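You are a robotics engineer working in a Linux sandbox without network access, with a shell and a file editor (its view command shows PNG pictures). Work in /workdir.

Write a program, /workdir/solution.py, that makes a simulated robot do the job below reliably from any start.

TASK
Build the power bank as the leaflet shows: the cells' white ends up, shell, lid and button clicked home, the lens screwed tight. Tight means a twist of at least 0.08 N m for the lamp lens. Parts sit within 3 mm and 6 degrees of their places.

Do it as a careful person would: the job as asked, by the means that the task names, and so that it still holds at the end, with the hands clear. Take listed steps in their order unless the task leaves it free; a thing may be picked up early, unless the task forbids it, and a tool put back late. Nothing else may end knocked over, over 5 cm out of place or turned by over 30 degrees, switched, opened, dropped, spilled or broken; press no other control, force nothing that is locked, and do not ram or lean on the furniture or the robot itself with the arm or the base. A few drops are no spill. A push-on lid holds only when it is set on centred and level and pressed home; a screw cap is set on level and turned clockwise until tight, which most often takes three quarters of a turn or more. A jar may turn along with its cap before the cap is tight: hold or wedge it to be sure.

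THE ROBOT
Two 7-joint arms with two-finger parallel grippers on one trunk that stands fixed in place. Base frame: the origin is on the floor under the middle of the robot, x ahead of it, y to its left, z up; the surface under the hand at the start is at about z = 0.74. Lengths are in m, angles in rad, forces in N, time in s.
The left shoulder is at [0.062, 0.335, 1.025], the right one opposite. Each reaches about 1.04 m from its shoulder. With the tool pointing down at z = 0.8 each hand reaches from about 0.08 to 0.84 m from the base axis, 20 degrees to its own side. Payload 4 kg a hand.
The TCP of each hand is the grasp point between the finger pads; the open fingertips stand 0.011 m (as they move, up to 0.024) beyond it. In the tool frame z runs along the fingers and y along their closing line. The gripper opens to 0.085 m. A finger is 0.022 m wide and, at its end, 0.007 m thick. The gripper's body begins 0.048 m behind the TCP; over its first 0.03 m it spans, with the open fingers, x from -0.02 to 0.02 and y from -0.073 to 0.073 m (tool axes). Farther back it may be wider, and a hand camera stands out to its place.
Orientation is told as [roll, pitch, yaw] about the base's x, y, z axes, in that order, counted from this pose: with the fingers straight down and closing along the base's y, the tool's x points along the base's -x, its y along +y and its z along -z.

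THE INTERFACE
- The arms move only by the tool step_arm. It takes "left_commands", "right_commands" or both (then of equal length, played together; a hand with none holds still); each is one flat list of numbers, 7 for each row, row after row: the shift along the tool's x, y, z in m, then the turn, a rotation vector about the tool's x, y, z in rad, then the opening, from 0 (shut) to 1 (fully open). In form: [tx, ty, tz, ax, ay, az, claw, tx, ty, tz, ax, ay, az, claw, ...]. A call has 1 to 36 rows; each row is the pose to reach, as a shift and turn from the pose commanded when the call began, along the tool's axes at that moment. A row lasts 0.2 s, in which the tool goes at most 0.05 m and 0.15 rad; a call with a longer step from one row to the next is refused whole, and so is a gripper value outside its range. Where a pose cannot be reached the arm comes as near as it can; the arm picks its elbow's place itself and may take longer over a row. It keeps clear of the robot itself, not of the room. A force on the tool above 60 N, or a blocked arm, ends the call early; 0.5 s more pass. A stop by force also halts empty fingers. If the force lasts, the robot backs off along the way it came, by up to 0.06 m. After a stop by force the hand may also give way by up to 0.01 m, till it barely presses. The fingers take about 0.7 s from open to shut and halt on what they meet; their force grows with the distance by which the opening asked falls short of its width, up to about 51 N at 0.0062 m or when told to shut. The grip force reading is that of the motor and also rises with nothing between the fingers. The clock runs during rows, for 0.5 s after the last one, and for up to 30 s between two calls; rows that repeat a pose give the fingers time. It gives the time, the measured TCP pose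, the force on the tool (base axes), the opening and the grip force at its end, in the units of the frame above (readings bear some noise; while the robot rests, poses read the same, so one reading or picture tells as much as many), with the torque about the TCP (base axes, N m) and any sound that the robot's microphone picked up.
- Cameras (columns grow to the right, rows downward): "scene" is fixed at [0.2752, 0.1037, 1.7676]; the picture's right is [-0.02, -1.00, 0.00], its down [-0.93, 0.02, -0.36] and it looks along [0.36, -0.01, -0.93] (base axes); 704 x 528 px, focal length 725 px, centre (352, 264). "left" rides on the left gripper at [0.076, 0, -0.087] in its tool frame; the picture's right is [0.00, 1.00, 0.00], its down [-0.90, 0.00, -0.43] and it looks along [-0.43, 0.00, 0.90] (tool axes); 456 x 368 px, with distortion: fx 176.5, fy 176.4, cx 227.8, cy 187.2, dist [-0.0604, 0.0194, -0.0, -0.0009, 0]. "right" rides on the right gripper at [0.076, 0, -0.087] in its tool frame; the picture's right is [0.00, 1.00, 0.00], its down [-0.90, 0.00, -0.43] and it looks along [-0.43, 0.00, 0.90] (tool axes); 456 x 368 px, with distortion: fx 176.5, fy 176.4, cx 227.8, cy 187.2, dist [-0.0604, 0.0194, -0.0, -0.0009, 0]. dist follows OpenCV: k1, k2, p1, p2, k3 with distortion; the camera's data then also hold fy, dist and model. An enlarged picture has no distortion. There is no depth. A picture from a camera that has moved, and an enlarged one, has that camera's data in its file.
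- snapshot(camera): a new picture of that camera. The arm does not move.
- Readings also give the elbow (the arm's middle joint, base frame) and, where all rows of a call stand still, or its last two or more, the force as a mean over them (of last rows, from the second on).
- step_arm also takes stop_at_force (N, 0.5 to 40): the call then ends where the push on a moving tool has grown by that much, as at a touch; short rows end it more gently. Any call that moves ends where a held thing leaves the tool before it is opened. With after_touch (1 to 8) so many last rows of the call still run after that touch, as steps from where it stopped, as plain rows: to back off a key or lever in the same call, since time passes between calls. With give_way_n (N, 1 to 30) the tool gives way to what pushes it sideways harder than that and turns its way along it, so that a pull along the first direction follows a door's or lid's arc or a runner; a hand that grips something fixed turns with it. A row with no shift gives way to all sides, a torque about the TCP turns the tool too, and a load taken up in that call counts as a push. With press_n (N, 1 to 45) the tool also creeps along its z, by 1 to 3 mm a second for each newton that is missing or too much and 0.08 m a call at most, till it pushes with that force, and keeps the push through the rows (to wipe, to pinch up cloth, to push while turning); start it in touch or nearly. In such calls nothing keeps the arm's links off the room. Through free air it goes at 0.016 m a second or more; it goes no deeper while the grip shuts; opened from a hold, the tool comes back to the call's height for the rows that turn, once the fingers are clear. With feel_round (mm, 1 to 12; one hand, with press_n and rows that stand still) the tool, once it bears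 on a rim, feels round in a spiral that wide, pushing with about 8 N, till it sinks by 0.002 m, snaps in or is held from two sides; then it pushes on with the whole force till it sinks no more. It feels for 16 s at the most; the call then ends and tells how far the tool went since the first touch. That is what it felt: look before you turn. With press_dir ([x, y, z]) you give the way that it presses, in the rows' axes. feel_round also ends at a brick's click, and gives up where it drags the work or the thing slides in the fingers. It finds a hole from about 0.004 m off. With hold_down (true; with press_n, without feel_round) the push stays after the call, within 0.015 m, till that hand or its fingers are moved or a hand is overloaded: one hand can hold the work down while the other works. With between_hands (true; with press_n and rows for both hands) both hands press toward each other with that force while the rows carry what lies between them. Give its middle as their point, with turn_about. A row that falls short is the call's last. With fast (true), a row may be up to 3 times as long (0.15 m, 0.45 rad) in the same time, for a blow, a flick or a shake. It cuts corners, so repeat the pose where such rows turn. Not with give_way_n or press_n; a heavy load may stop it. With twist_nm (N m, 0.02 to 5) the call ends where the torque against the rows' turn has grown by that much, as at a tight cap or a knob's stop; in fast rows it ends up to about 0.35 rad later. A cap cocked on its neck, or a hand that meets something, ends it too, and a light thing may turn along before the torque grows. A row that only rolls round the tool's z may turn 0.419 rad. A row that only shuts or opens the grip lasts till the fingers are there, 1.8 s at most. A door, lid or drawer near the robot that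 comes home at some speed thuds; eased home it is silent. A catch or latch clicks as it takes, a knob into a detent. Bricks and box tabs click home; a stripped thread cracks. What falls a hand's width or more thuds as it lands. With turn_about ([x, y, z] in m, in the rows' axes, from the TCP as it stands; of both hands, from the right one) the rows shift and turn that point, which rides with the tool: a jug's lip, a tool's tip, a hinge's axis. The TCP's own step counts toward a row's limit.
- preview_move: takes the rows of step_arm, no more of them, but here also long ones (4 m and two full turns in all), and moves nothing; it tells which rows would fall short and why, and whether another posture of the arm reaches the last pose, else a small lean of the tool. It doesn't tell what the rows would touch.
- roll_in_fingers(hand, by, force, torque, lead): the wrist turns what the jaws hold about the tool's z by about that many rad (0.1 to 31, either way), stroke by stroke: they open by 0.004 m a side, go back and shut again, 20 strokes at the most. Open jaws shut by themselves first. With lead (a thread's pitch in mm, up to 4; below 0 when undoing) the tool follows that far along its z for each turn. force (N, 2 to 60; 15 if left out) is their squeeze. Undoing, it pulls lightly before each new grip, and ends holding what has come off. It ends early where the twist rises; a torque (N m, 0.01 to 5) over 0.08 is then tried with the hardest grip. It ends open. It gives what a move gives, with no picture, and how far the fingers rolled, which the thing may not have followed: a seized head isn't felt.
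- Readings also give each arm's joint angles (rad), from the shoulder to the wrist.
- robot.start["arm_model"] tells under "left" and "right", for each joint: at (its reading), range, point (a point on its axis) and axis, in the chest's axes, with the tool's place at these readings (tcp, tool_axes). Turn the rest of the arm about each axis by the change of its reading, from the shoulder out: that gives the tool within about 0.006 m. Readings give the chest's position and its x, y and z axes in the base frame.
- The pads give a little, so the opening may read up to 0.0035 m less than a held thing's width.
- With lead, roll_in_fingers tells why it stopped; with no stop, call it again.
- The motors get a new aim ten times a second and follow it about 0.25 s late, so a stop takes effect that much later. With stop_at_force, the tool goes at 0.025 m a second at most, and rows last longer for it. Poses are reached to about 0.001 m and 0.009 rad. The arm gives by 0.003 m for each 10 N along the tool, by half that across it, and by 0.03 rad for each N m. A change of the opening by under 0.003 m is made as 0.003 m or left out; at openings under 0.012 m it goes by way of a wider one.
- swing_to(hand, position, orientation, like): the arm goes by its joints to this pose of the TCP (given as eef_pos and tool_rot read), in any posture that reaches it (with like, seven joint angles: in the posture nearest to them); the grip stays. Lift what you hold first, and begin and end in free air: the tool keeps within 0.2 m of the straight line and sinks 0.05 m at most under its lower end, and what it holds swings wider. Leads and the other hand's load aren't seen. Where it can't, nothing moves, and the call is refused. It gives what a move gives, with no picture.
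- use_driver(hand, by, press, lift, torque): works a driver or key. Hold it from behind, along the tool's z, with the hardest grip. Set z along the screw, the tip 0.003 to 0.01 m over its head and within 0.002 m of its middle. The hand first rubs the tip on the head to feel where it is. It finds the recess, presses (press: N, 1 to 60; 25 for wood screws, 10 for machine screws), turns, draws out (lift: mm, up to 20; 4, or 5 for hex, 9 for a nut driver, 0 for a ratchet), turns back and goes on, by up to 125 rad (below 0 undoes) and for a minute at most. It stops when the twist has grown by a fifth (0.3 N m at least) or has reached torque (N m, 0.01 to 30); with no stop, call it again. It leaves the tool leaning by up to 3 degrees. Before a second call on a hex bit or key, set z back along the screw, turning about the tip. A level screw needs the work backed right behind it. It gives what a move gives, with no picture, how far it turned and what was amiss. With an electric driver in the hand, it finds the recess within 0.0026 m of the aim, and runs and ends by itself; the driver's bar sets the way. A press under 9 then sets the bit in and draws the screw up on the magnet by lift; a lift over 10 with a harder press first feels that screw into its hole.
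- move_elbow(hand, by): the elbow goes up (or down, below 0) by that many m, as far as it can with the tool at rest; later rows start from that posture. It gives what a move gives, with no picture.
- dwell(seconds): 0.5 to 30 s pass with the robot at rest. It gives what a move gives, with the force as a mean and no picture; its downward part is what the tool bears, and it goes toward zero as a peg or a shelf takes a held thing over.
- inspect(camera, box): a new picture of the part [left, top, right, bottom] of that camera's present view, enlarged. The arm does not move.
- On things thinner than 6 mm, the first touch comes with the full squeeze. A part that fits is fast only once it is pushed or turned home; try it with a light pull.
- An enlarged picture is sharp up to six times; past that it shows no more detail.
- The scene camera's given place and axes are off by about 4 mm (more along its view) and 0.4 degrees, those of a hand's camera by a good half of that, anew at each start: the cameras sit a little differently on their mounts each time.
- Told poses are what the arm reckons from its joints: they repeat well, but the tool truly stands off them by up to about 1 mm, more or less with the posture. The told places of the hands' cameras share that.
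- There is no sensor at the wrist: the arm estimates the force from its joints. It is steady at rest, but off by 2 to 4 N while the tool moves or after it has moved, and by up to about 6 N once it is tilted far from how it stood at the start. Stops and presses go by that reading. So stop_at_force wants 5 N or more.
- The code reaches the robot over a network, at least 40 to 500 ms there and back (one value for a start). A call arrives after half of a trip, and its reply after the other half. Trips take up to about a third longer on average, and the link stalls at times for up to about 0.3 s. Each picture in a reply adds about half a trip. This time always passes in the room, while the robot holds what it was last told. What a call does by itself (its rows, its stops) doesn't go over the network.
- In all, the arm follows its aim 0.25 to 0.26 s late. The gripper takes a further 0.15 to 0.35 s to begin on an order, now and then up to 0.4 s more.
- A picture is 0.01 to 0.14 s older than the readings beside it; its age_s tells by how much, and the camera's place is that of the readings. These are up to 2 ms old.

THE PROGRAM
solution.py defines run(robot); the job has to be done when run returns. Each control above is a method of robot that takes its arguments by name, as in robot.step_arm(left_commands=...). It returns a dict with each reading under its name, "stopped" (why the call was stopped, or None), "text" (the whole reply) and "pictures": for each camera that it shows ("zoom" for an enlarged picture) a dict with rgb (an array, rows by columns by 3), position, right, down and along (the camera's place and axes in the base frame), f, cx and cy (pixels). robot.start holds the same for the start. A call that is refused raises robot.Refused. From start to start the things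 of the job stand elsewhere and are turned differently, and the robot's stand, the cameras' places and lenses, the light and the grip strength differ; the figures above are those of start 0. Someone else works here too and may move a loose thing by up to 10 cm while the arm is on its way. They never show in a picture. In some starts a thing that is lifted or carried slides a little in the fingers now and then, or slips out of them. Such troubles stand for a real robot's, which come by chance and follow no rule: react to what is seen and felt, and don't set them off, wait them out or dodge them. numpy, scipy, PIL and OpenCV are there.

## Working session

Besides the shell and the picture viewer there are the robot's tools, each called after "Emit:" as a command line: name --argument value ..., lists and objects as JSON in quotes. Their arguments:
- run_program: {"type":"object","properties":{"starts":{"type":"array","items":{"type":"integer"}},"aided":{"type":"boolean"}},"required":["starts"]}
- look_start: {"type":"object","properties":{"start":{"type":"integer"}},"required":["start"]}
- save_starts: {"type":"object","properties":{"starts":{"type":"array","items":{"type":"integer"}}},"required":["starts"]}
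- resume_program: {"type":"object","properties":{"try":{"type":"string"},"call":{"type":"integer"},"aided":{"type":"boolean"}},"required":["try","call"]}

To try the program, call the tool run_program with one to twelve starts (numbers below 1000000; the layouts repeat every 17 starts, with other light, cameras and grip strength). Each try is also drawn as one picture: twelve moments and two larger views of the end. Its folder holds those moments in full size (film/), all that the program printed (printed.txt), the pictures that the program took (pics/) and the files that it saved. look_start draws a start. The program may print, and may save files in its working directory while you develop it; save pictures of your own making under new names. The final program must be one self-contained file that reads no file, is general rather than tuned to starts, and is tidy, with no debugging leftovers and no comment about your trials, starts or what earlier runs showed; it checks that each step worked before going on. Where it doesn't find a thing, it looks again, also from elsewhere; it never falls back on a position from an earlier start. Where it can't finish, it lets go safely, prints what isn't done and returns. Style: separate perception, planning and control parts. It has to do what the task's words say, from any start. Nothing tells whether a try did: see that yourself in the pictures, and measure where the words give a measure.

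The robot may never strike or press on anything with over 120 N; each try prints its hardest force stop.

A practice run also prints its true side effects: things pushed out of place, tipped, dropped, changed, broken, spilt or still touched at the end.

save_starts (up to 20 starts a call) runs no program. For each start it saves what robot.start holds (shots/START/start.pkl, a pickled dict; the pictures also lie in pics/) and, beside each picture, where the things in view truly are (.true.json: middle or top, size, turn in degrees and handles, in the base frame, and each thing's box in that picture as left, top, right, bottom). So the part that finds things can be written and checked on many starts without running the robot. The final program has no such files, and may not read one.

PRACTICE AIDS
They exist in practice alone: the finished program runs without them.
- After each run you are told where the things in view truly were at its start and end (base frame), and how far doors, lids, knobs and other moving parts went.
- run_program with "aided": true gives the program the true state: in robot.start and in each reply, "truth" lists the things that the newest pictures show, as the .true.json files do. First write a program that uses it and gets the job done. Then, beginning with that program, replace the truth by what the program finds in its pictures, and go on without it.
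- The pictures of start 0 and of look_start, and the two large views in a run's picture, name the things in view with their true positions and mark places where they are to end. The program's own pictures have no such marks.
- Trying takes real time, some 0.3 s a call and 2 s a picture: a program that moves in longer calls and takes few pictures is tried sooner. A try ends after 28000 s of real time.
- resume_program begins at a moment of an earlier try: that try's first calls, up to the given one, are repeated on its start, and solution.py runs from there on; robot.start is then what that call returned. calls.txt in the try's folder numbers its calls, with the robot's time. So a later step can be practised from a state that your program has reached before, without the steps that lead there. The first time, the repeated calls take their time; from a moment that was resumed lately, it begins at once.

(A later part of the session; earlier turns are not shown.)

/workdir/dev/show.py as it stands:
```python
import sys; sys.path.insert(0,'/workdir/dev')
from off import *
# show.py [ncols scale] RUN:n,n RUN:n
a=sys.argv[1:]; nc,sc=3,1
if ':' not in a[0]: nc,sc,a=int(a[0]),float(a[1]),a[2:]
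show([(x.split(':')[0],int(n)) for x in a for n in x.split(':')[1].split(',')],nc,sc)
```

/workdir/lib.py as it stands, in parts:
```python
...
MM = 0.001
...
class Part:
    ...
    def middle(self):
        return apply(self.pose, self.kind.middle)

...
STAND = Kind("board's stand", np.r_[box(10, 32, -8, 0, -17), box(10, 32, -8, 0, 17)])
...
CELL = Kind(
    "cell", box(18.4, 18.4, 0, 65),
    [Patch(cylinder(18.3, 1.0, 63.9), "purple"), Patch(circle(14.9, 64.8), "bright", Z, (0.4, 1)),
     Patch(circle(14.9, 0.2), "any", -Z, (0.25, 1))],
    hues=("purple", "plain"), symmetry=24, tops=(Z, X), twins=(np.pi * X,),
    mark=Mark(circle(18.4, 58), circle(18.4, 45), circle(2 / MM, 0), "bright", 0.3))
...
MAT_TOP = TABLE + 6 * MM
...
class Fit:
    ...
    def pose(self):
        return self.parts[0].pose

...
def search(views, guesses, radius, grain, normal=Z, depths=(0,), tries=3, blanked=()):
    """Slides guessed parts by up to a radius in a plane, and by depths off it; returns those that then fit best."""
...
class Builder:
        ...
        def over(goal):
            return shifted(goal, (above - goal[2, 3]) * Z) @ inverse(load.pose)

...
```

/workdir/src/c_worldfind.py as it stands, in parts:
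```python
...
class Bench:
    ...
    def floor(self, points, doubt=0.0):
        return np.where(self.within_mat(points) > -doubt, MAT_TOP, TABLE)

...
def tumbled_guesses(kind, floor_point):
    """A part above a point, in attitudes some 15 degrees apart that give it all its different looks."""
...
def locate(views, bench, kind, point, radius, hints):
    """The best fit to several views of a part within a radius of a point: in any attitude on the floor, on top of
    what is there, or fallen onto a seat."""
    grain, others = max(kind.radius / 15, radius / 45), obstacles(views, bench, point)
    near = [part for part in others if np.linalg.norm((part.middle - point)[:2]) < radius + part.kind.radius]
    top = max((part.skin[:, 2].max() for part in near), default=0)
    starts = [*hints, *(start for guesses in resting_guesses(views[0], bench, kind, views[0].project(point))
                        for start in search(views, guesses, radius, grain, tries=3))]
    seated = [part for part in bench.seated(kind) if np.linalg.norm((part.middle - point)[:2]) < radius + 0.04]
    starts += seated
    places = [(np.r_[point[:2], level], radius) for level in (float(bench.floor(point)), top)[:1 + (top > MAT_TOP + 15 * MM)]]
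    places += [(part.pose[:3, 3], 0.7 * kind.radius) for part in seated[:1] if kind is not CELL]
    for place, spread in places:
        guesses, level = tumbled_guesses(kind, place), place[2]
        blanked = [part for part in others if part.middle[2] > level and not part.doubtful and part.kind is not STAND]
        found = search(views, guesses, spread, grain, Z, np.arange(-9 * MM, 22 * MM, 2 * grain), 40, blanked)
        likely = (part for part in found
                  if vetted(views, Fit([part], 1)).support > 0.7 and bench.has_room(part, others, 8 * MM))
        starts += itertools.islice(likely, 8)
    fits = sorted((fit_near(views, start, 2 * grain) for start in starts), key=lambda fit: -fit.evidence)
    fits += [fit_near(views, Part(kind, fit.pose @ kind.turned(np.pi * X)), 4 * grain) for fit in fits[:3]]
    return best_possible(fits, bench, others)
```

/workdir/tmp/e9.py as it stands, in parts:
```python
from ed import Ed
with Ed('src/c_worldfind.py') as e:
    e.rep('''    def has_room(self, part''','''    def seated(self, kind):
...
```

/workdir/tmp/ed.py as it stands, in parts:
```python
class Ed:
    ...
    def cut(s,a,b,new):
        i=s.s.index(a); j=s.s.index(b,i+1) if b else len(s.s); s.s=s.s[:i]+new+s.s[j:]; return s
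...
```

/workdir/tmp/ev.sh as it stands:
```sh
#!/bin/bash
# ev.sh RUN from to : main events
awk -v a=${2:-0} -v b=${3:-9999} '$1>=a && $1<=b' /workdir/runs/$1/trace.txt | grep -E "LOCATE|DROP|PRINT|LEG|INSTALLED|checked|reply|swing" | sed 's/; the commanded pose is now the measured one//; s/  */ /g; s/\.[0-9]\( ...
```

```bash
cat /tmp/bash_jobs.1000/c485a2d3f835/stdout | tail -12; top -bn1 | head -12; free -m
```

```text
#0 035_start117 156 button true at 2 s0.98 e77 ev45 52 [-2. -1. -1.] 51 32s
#0 035_start117 178 button true at 2 s0.38 e18 ev-0 93 [  7. -24.  35.] 51 55s
#0 035_start117 181 button true at 36 s0.94 e34 ev19 85 [-2. -1. -1.] 51 46s
#0 035_start117 184 button true at 3 s0.95 e77 ev43 52 [-2. -1. -1.] 51 32s
#0 035_start118 151 button true at 41 s0.92 e36 ev19 87 [-1.  0. -0.] 45 47s
#0 035_start118 154 button true at 1 s0.89 e78 ev38 45 [-1.  0. -1.] 45 31s
#0 035_start118 179 button true at 1 s0.80 e75 ev30 47 [-0. -0.  1.] 45 56s
#0 035_start118 182 button true at 41 s0.89 e36 ev18 86 [-0.  0.  1.] 45 47s
#0 035_start118 185 button true at 0 s0.85 e80 ev36 48 [-0.  0.  1.] 45 32s
#0 035_start132 80 cover true at 55 s0.91 e232 ev119 26 [-0.  0. -0.] 26 41s
#0 035_start132 83 cover true at 4 s0.94 e223 ev121 26 [-0.  0. -0.] 26 51s
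#0 035_start132 86 cover true at 18 s0.96 e200 ev113 26 [-0.  0.  0.] 26 60s
top - 23:33:33 up 21:43,  0 users,  load average: 1.32, 1.22, 0.74
Tasks: 80 total, 1 running, 79 sleep, 0 d-sleep, 0 stopped, 0 zombie
%Cpu(s):  0.0 us,  0.0 sy,  0.0 ni,100.0 id,  0.0 wa,  0.0 hi,  0.0 si,  0.0 st 
MiB Mem :   3984.7 total,   3323.5 free,    422.3 used,    503.4 buff/cache     
MiB Swap:      0.0 total,      0.0 free,      0.0 used.   3562.4 avail Mem 

  PID USER      PR  NI    VIRT    RES    SHR S  %CPU  %MEM     TIME+ COMMAND
  442 root      20   0   46280  29164   5648 S   4.9   0.7   8:20.74 python3.13
    1 root      10 -10   67936  14732   9968 S   0.0   0.4   7:32.71 process_a+
    2 root      20   0       0      0      0 S   0.0   0.0   0:00.03 kthreadd
    3 root      20   0       0      0      0 S   0.0   0.0   0:00.00 pool_work+
    4 root       0 -20       0      0      0 I   0.0   0.0   0:00.00 kworker/R+
               total        used        free      shared  buff/cache   available
Mem:            3984         422        3323          13         503        3562
Swap:              0           0           0
```

```bash
cd /workdir/tmp && python3 - <<'E'
from ed import Ed
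with Ed('src/c_worldfind.py') as e:
    e.cut('''    places = [(np.r_[point[:2], level], radius)''','''        found = search(views, guesses, spread''','''    levels = [float(bench.floor(point))] + ([top] if top > MAT_TOP + 15 * MM else [])
    places = [(np.r_[point[:2], level], radius) for level in levels]
    places += [(part.pose[:3, 3], 0.7 * kind.radius) for part in seated if kind is not CELL]
    for place, spread in places:
        guesses = tumbled_guesses(kind, place)
        blanked = [part for part in others
                   if part.middle[2] > place[2] and not part.doubtful and part.kind is not STAND]
''')
E
cd .. && sed -n '/^def locate/,$p' src/c_worldfind.py; awk 'length>120' src/*.py; cat dev/over.py; python3 build.py dev/trace.py dev/over.py
```

```text
def locate(views, bench, kind, point, radius, hints):
    """The best fit to several views of a part within a radius of a point: in any attitude on the floor, on top of
    what is there, or fallen onto a seat."""
    grain, others = max(kind.radius / 15, radius / 45), obstacles(views, bench, point)
    near = [part for part in others if np.linalg.norm((part.middle - point)[:2]) < radius + part.kind.radius]
    top = max((part.skin[:, 2].max() for part in near), default=0)
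    starts = [*hints, *(start for guesses in resting_guesses(views[0], bench, kind, views[0].project(point))
                        for start in search(views, guesses, radius, grain, tries=3))]
    seated = [part for part in bench.seated(kind) if np.linalg.norm((part.middle - point)[:2]) < radius + 0.04]
    starts += seated
    levels = [float(bench.floor(point))] + ([top] if top > MAT_TOP + 15 * MM else [])
    places = [(np.r_[point[:2], level], radius) for level in levels]
    places += [(part.pose[:3, 3], 0.7 * kind.radius) for part in seated if kind is not CELL]
    for place, spread in places:
        guesses = tumbled_guesses(kind, place)
        blanked = [part for part in others
                   if part.middle[2] > place[2] and not part.doubtful and part.kind is not STAND]
        found = search(views, guesses, spread, grain, Z, np.arange(-9 * MM, 22 * MM, 2 * grain), 40, blanked)
        likely = (part for part in found
                  if vetted(views, Fit([part], 1)).support > 0.7 and bench.has_room(part, others, 8 * MM))
        starts += itertools.islice(likely, 8)
    fits = sorted((fit_near(views, start, 2 * grain) for start in starts), key=lambda fit: -fit.evidence)
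    fits += [fit_near(views, Part(kind, fit.pose @ kind.turned(np.pi * X)), 4 * grain) for fit in fits[:3]]
    return best_possible(fits, bench, others)
# ---- dev: lets each kind of part go just over its seat, to practise the recovery; caps the shell's press ladder
_DROPPED=Counter(); _RNG=[]
_line_up=Builder.line_up
def line_up(self,seat,base,spin,above):
    goal=_line_up(self,seat,base,spin,above); arm=self.robot.arm; load=self.robot.load
    if not _RNG: _RNG.append(np.random.default_rng(int(abs(arm.mount[0,3])*1e9)%100000))
    rng=_RNG[0]; k=seat.kind.name
    if _DROPPED[k] or seat.kind is CELL and rng.random()>.35: return goal
    _DROPPED[k]+=1
    h=rng.uniform(.1,1)*(above-goal[2,3]); low=h<above-goal[2,3]-8*MM
    off=np.r_[rng.normal(0,1,2)*(0 if low else 2*MM),h]
    arm.move(shifted(goal,off)@inverse(load.pose),pace=.1)
    o=arm.opening; arm.set_opening(arm.width+.005); arm.move(arm.pose@make_pose(-.04*Z),pace=.4); arm.set_opening(o)
    _log('DROP',k,off*1e3); raise Trouble('let go')
Builder.line_up=line_up
_advance=Builder.advance; _CNT=Counter()
def advance(self,seat):
    _CNT[seat]+=1
    if _CNT[seat]>9: raise Failure('gave up')
    return _advance(self,seat)
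Builder.advance=advance
_puc=Arm.press_until_click; _play=Arm.play; _CAP=[0]
def press_until_click(self):
    if not 50*MM<self.width<60*MM: return _puc(self)
    for force in (15,20,25,30,35,40,45):
        def play(poses,**k):
            poses=list(poses)
            if k.get('press_n',0)>15: return None
            if k.get('press_n')==15: k['press_n']=force
            r=_play(self,poses,**k)
            if not k: _log('  extra push after',force,self.link.snapped,np.array(self.link.robot.last[self.side+'_force']))
            return r
        self.play=play
        try:
            if _puc(self): return True
        finally: del self.play
    return False
Arm.press_until_click=press_until_click
2361 lines
```

Emit:
run_program --starts '[117,118,132,133]' --aided true

```text
start 117: the program ran to its end; ended at 1408 s after 578 calls; force stops 0; side effects: none; picture: runs/042_start117/film.png
truly, at the start (base frame, m): lithium cell middle [0.537, 0.335, 0.778], turned 72.0 degrees; lithium cell middle [0.49, 0.164, 0.778], turned -136.0 degrees; lithium cell middle [0.491, 0.093, 0.778], turned 50.0 degrees; lithium cell middle [0.686, -0.029, 0.778], turned -48.0 degrees; lithium cell middle [0.638, 0.101, 0.778], turned -133.0 degrees; lithium cell middle [0.738, 0.278, 0.778], turned 12.0 degrees; contact cover middle [0.677, 0.245, 0.755], turned 76.0 degrees; charging board middle [0.685, -0.13, 0.759], turned -90.0 degrees; power bank shell middle [0.576, -0.147, 0.774], turned -140.0 degrees; power bank lid middle [0.697, -0.309, 0.755], turned 154.0 degrees; power button middle [0.469, -0.193, 0.753], turned -161.0 degrees; lamp lens middle [0.584, -0.266, 0.755], turned -24.0 degrees; cell holder middle [0.595, 0.03, 0.756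], turned -90.0 degrees; green work mat middle [0.61, 0.03, 0.747], turned -90.0 degrees; power bank leaflet middle [0.89, -0.02, 0.873], turned -90.0 degrees
truly, at the end (base frame, m): lithium cell middle [0.607, 0.054, 0.783], turned -19.0 degrees; lithium cell middle [0.607, 0.029, 0.783], turned -156.0 degrees; lithium cell middle [0.584, 0.005, 0.783], turned 49.0 degrees; lithium cell middle [0.607, 0.006, 0.783], turned 12.0 degrees; lithium cell middle [0.584, 0.053, 0.783], turned -149.0 degrees; lithium cell middle [0.584, 0.03, 0.783], turned 13.0 degrees; contact cover middle [0.596, 0.03, 0.818], turned -90.0 degrees; charging board middle [0.596, 0.03, 0.825], turned -90.0 degrees; power bank shell middle [0.596, 0.03, 0.795], turned 90.0 degrees; power bank lid middle [0.596, 0.03, 0.838], turned -90.0 degrees; power button middle [0.596, 0.003, 0.844], turned 178.0 degrees; lamp lens middle [0.596, 0.053, 0.852], turned -5.0 degrees; mini computer middle [0.492, 0.647, 0.774], turned -90.0 degrees; white plug middle [0.377, 0.619, 0.751], turned -90.0 degrees; white plug middle [0.377, 0.711, 0.751], turned -90.0 degrees; white lead middle [0.284, 0.665, 0.749]
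#59 cell: let go
#215 cover: let go
#254 board: let go
#312 shell: let go
#433 lid: let go
#477 lens: let go
#537 button: let go
calls 578 sim 1408 cpu 449 elbow-wall 0.23

start 118: the program ran to its end; ended at 1096 s after 446 calls; force stops 0; side effects: none; picture: runs/042_start118/film.png
truly, at the start (base frame, m): lithium cell middle [0.532, 0.084, 0.778], turned -149.0 degrees; lithium cell middle [0.515, 0.357, 0.778], turned -28.0 degrees; lithium cell middle [0.503, 0.302, 0.778], turned -84.0 degrees; lithium cell middle [0.676, 0.027, 0.778], turned -48.0 degrees; lithium cell middle [0.717, 0.076, 0.778], turned 125.0 degrees; lithium cell middle [0.715, 0.264, 0.778], turned -146.0 degrees; contact cover middle [0.654, 0.246, 0.755], turned -109.0 degrees; charging board middle [0.685, -0.13, 0.759], turned -90.0 degrees; power bank shell middle [0.582, -0.126, 0.774], turned -67.0 degrees; power bank lid middle [0.693, -0.278, 0.756], turned 42.0 degrees; power button middle [0.475, -0.257, 0.753], turned 164.0 degrees; lamp lens middle [0.502, -0.098, 0.755], turned 29.0 degrees; cell holder middle [0.595, 0.03, 0.756], turned -90.0 degrees; green work mat middle [0.61, 0.03, 0.747], turned -90.0 degrees; white plug middle [0.377, 0.619, 0.751], turned -90.0 degrees; mini computer middle [0.492, 0.647, 0.774], turned -90.0 degrees
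truly, at the end (base frame, m): lithium cell middle [0.607, 0.054, 0.783], turned 151.0 degrees; lithium cell middle [0.606, 0.006, 0.783], turned -117.0 degrees; lithium cell middle [0.583, 0.054, 0.783], turned -129.0 degrees; lithium cell middle [0.584, 0.03, 0.783], turned -20.0 degrees; lithium cell middle [0.607, 0.03, 0.783], turned -175.0 degrees; contact cover middle [0.595, 0.03, 0.818], turned 90.0 degrees; charging board middle [0.595, 0.03, 0.825], turned -90.0 degrees; power bank shell middle [0.595, 0.03, 0.796], turned 90.0 degrees; power bank lid middle [0.693, -0.278, 0.756], turned 42.0 degrees; power button middle [0.475, -0.257, 0.753], turned 164.0 degrees; lamp lens middle [0.502, -0.098, 0.755], turned 29.0 degrees; mini computer middle [0.492, 0.647, 0.774], turned -90.0 degrees; white plug middle [0.377, 0.619, 0.751], turned -90.0 degrees; white lead middle [0.283, 0.665, 0.749]
#59 cell: let go
#223 cover: let go
#263 board: let go
#323 shell: let go
#444 Stopped: gave up. Not done: shell, lid, lens, button.
calls 446 sim 1096 cpu 397 elbow-wall 0.23

start 132: the program ran to its end; ended at 2368 s after 849 calls; force stops 0; side effects: none; picture: runs/042_start132/film.png
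truly, at the start (base frame, m): lithium cell middle [0.491, 0.112, 0.778], turned -79.0 degrees; lithium cell middle [0.487, 0.338, 0.778], turned -4.0 degrees; lithium cell middle [0.499, 0.282, 0.778], turned -32.0 degrees; lithium cell middle [0.739, -0.026, 0.778], turned -148.0 degrees; lithium cell middle [0.68, 0.131, 0.778], turned 11.0 degrees; lithium cell middle [0.646, 0.361, 0.778], turned -17.0 degrees; contact cover middle [0.629, 0.228, 0.755], turned 167.0 degrees; charging board middle [0.685, -0.08, 0.759], turned -90.0 degrees; power bank shell middle [0.565, -0.085, 0.783], turned -94.0 degrees; power bank lid middle [0.704, -0.23, 0.756], turned -98.0 degrees; power button middle [0.433, -0.196, 0.747], turned 24.0 degrees; lamp lens middle [0.582, -0.239, 0.755], turned 85.0 degrees; cell holder middle [0.595, 0.08, 0.756], turned -90.0 degrees; green work mat middle [0.61, 0.08, 0.747], turned -90.0 degrees; power bank leaflet middle [0.883, 0.133, 0.873], turned -91.0 degrees
truly, at the end (base frame, m): lithium cell middle [0.607, 0.056, 0.783], turned -140.0 degrees; lithium cell middle [0.584, 0.08, 0.783], turned -3.0 degrees; lithium cell middle [0.607, 0.104, 0.783], turned -110.0 degrees; lithium cell middle [0.585, 0.056, 0.783], turned -101.0 degrees; lithium cell middle [0.607, 0.08, 0.783], turned 4.0 degrees; lithium cell middle [0.584, 0.104, 0.783], turned -61.0 degrees; contact cover middle [0.596, 0.08, 0.818], turned 90.0 degrees; charging board middle [0.596, 0.08, 0.825], turned -90.0 degrees; power bank shell middle [0.596, 0.08, 0.795], turned -90.0 degrees; power bank lid middle [0.596, 0.08, 0.838], turned -90.0 degrees; power button middle [0.596, 0.053, 0.844], turned 0.0 degrees; lamp lens middle [0.596, 0.103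, 0.852], turned 132.0 degrees; mini computer middle [0.492, 0.697, 0.774], turned -90.0 degrees; white plug middle [0.377, 0.669, 0.751], turned -90.0 degrees
#62 cell: let go
#242 cover: the fingers did not get hold of the cover
#302 cover: let go
#474 board: let go
#556 shell: let go
#626 lid: let go
#700 lens: let go
#822 button: let go
calls 849 sim 2368 cpu 933 elbow-wall 0.19

start 133: the program ran to its end; ended at 1059 s after 425 calls; force stops 0; side effects: none; picture: runs/042_start133/film.png
truly, at the start (base frame, m): lithium cell middle [0.552, -0.006, 0.778], turned -75.0 degrees; lithium cell middle [0.527, 0.423, 0.778], turned 75.0 degrees; lithium cell middle [0.592, 0.279, 0.778], turned 23.0 degrees; lithium cell middle [0.769, 0.194, 0.778], turned -159.0 degrees; lithium cell middle [0.71, 0.212, 0.778], turned 3.0 degrees; lithium cell middle [0.683, 0.447, 0.778], turned 127.0 degrees; contact cover middle [0.702, 0.301, 0.755], turned 154.0 degrees; charging board middle [0.735, -0.03, 0.759], turned -90.0 degrees; power bank shell middle [0.645, 0.009, 0.774], turned 40.0 degrees; power bank lid middle [0.653, -0.203, 0.756], turned -170.0 degrees; power button middle [0.511, -0.176, 0.753], turned 51.0 degrees; lamp lens middle [0.781, -0.152, 0.755], turned 78.0 degrees; cell holder middle [0.645, 0.13, 0.756], turned -90.0 degrees; green work mat middle [0.66, 0.13, 0.747], turned -90.0 degrees
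truly, at the end (base frame, m): lithium cell middle [0.634, 0.131, 0.783], turned -38.0 degrees; lithium cell middle [0.657, 0.106, 0.783], turned -33.0 degrees; lithium cell middle [0.657, 0.13, 0.783], turned 20.0 degrees; lithium cell middle [0.633, 0.106, 0.783], turned -69.0 degrees; lithium cell middle [0.657, 0.154, 0.783], turned -72.0 degrees; lithium cell middle [0.634, 0.155, 0.783], turned 68.0 degrees; contact cover middle [0.645, 0.13, 0.818], turned 89.0 degrees; charging board middle [0.735, -0.03, 0.759], turned -90.0 degrees; power bank shell middle [0.645, 0.009, 0.774], turned 40.0 degrees; power bank lid middle [0.653, -0.203, 0.756], turned -170.0 degrees; power button middle [0.511, -0.176, 0.753], turned 51.0 degrees; lamp lens middle [0.781, -0.152, 0.755], turned 78.0 degrees; white plug middle [0.427, 0.719, 0.751], turned -90.0 degrees; mini computer middle [0.542, 0.747, 0.774], turned -90.0 degrees
#79 cell: let go
#230 cover: let go
#283 cover: the fingers did not get hold of the cover
#356 cover: the fingers did not get hold of the cover
#423 Stopped: gave up. Not done: cover, board, shell, lid, lens, button.
calls 425 sim 1059 cpu 298 elbow-wall 0.15
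```

```bash
cd /workdir && tmp/ev.sh 042_start118 320 446 | head -50; echo; tmp/ev.sh 042_start133 228 425 | head -60
```

```text
 322 689 DROP shell [ 0. 0. 19.]
 323 689 PRINT shell: let go
 338 716 LOCATE shell <98> <99> <100> shell [594 30. 796] t180 s0.65 e188 err[-0 0. 0] tilt 0 24s
 338 716 LEG shell [594 30. 796] t0 right w56 0>0 seating c0 0.2s
 342 749 checked shell [594 30. 796] t0 err[-0 0. 0] tilt 0 GONE
 355 774 LOCATE shell <103> <104> <105> shell [594 30 796] t0 s0.75 e188 err[-0 0 0] tilt 0 24s
 355 774 LEG shell [594 30 796] t0 right w56 0>0 seating c0 0.2s
 359 807 checked shell [594 30 796] t0 err[-0 0 0] tilt 0 GONE
 372 832 LOCATE shell <108> <109> <110> shell [594 30. 796] t0 s0.71 e188 err[-0 0. 0] tilt 0 24s
 372 832 LEG shell [594 30. 796] t0 right w56 0>0 seating c0 0.2s
 376 865 checked shell [594 30. 796] t0 err[-0 0. 0] tilt 0 GONE
 389 890 LOCATE shell <113> <114> <115> shell [594 30 796] t180 s0.79 e188 err[-0 0 0] tilt 0 23s
 389 890 LEG shell [594 30 796] t0 right w56 0>0 seating c0 0.2s
 393 922 checked shell [594 30 796] t0 err[-0 0 0] tilt 0 GONE
 406 947 LOCATE shell <118> <119> <120> shell [594 30 796] t0 s0.71 e188 err[-0 0 0] tilt 0 21s
 406 947 LEG shell [594 30 796] t0 right w56 0>0 seating c0 0.2s
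 410 977 checked shell [594 30 796] t0 err[-0 0 0] tilt 0 GONE
 423 1002 LOCATE shell <123> <124> <125> shell [594 30 796] t180 s0.71 e188 err[-0 0 0] tilt 0 22s
 423 1002 LEG shell [594 30 796] t0 right w56 0>0 seating c0 0.2s
 427 1033 checked shell [594 30 796] t0 err[-0 0 0] tilt 0 GONE
 440 1058 LOCATE shell <128> <129> <130> shell [594 30. 796] t0 s0.72 e188 err[-0 0. 0] tilt 0 22s
 440 1058 LEG shell [594 30. 796] t0 right w56 0>0 seating c0 0.2s
 444 1088 checked shell [594 30. 796] t0 err[-0 0. 0] tilt 0 GONE
 444 1088 PRINT Stopped: gave up. Not done: shell, lid, lens, button.
 446 1096 swing right [-0 0 -0. 1 0. 1 1]

 230 437 DROP cover [0. 0. 8]
 230 437 PRINT cover: let go
 250 479 LOCATE cover <72> <73> <74> cover [807 101 765] t54 s0.75 e113 err[162 -28 -52] tilt 0 16s
 250 479 LEG cover [807 101 765] t54 left w77 21>58 tipping [661 339 761] c1 4.2s
 254 507 checked cover [807 101 765] t54 err[162 -28 -52] tilt 0 GONE
 272 547 LOCATE cover <78> <79> <80> cover [802 121 759] t127 s0.76 e113 err[157 -8 -58] tilt 0 17s
 272 547 LEG cover [802 121 759] t127 left w11 47>58 tipping [661 339 775] c3 2.8s
 279 581 checked cover [802 121 759] t127 err[157 -8 -58] tilt 0 
 283 588 PRINT cover: the fingers did not get hold of the cover
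 303 636 LOCATE cover <86> <87> <88> cover [800 130 775] t56 s0.66 e116 err[155 0 -42] tilt 0 20s
 303 636 LEG cover [800 130 775] t56 left w77 19>58 tipping [661 339 761] c1 3.2s
 307 666 checked cover [800 130 775] t56 err[155 0 -42] tilt 0 GONE
 324 706 LOCATE cover <92> <93> <94> cover [803 169 771] t55 s0.57 e115 err[158 39 -46] tilt 0 19s
 324 706 LEG cover [803 169 771] t55 left w77 21>58 tipping [661 339 761] c1 3.4s
 328 736 checked cover [803 169 771] t55 err[158 39 -46] tilt 0 GONE
 345 772 LOCATE cover <97> <98> <99> cover [806 219 756] t128 s0.78 e99 err[161 89 -61] tilt 0 24s
 345 772 LEG cover [806 219 756] t128 left w11 49>58 tipping [661 339 775] c3 2.7s
 352 813 checked cover [806 219 756] t128 err[161 89 -61] tilt 0 
 356 820 PRINT cover: the fingers did not get hold of the cover
 374 860 LOCATE cover <103> <104> <105> cover [802 150 778. ] t55 s0.70 e88 err[157 20 -40. ] tilt 0 26s
 374 860 LEG cover [802 150 778. ] t55 left w77 20>58 tipping [661 339 761] c1 3.4s
 378 896 checked cover [802 150 778. ] t55 err[157 20 -40. ] tilt 0 GONE
 395 936 LOCATE cover <109> <110> <111> cover [799 159 765] t124 s0.59 e114 err[154 29 -52] tilt 0 21s
 395 936 LEG cover [799 159 765] t124 left w11 43>58 tipping [661 339 771] c3 3.1s
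 402 974 checked cover [799 159 765] t124 err[154 29 -52] tilt 0 GONE
 419 1012 LOCATE cover <115> <116> <117> cover [807 104 768] t51 s0.75 e101 err[162 -25 -49] tilt 0 25s
 419 1012 LEG cover [807 104 768] t51 left w77 25>58 tipping [661 339 761] c1 2.9s
 423 1048 checked cover [807 104 768] t51 err[162 -25 -49] tilt 0 GONE
 423 1048 PRINT Stopped: gave up. Not done: cover, board, shell, lid, lens, button.
 425 1059 swing left [-0 0 -0. 1 0. 1 1]
```

```bash
cd /workdir
awk '$1>=338 && $1<=342' runs/042_start118/trace.txt | cut -c1-150; awk '$1>=230 && $1<=254' runs/042_start133/trace.txt | cut -c1-150; python3 dev/show.py 3 0.9 042_start118:98,101,102 042_start133:72,73,74
```

```text
 338   716   LOCATE shell <98> <99> <100> shell [594.5  30.  796.1] t180 s0.65 e188 err[-0.5  0.   0.1] tilt 0 24s
 338   716 LEG shell [594.5  30.  796.1] t0 right w56 0>0 seating  c0.4 0.2s
 342   749   identify <101> none
 342   749   checked shell [594.5  30.  796.1] t0 err[-0.5  0.   0.1] tilt 0  GONE
 230   437 DROP cover [0.  0.  8.8]
 230   437 PRINT cover: let go
 235   446   sweep <69>
 236   446   identify <70> lens [813.2 194.8 759.8] t90 s0.43 err[ 32.2 346.8   4.8] tilt 0
 237   446   identify <71> lens [819.2  96.9 759.8] t87 s0.43 err[ 38.2 248.9   4.8] tilt 0
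 250   479   LOCATE cover <72> <73> <74> cover [807.3 101.9 765.5] t54 s0.75 e113 err[162.3 -28.1 -52.5] tilt 0 16s
 250   479 LEG cover [807.3 101.9 765.5] t54 left w77 21>58 tipping [661.1 339.4 761.8] c1.3 4.2s
 254   507   identify <75> cover [828.3  80.8 755. ] t0 s0.33 1
 254   507   checked cover [807.3 101.9 765.5] t54 err[162.3 -28.1 -52.5] tilt 0  GONE
```

View /workdir/tmp/a.png

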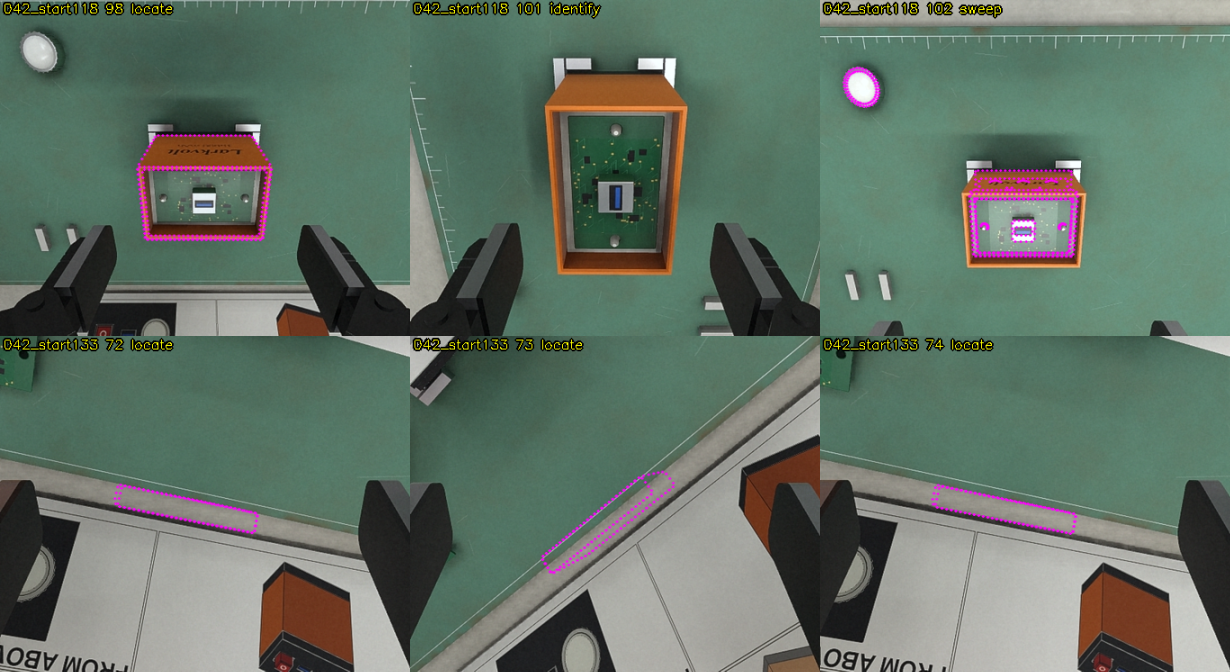

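```bash
cd /workdir && ls && wc -l src/*.py
```

```text
build.py
dev
lib.py
pics
runs
shots
solution.py
src
start0
tmp
trace.txt
   119 src/a_geometry.py
   370 src/b_models.py
   347 src/c_vision.py
   302 src/c_worldfind.py
    77 src/d_kinematics.py
   304 src/e_planner.py
   147 src/f_arm.py
   548 src/g_builder.py
  2214 total
```

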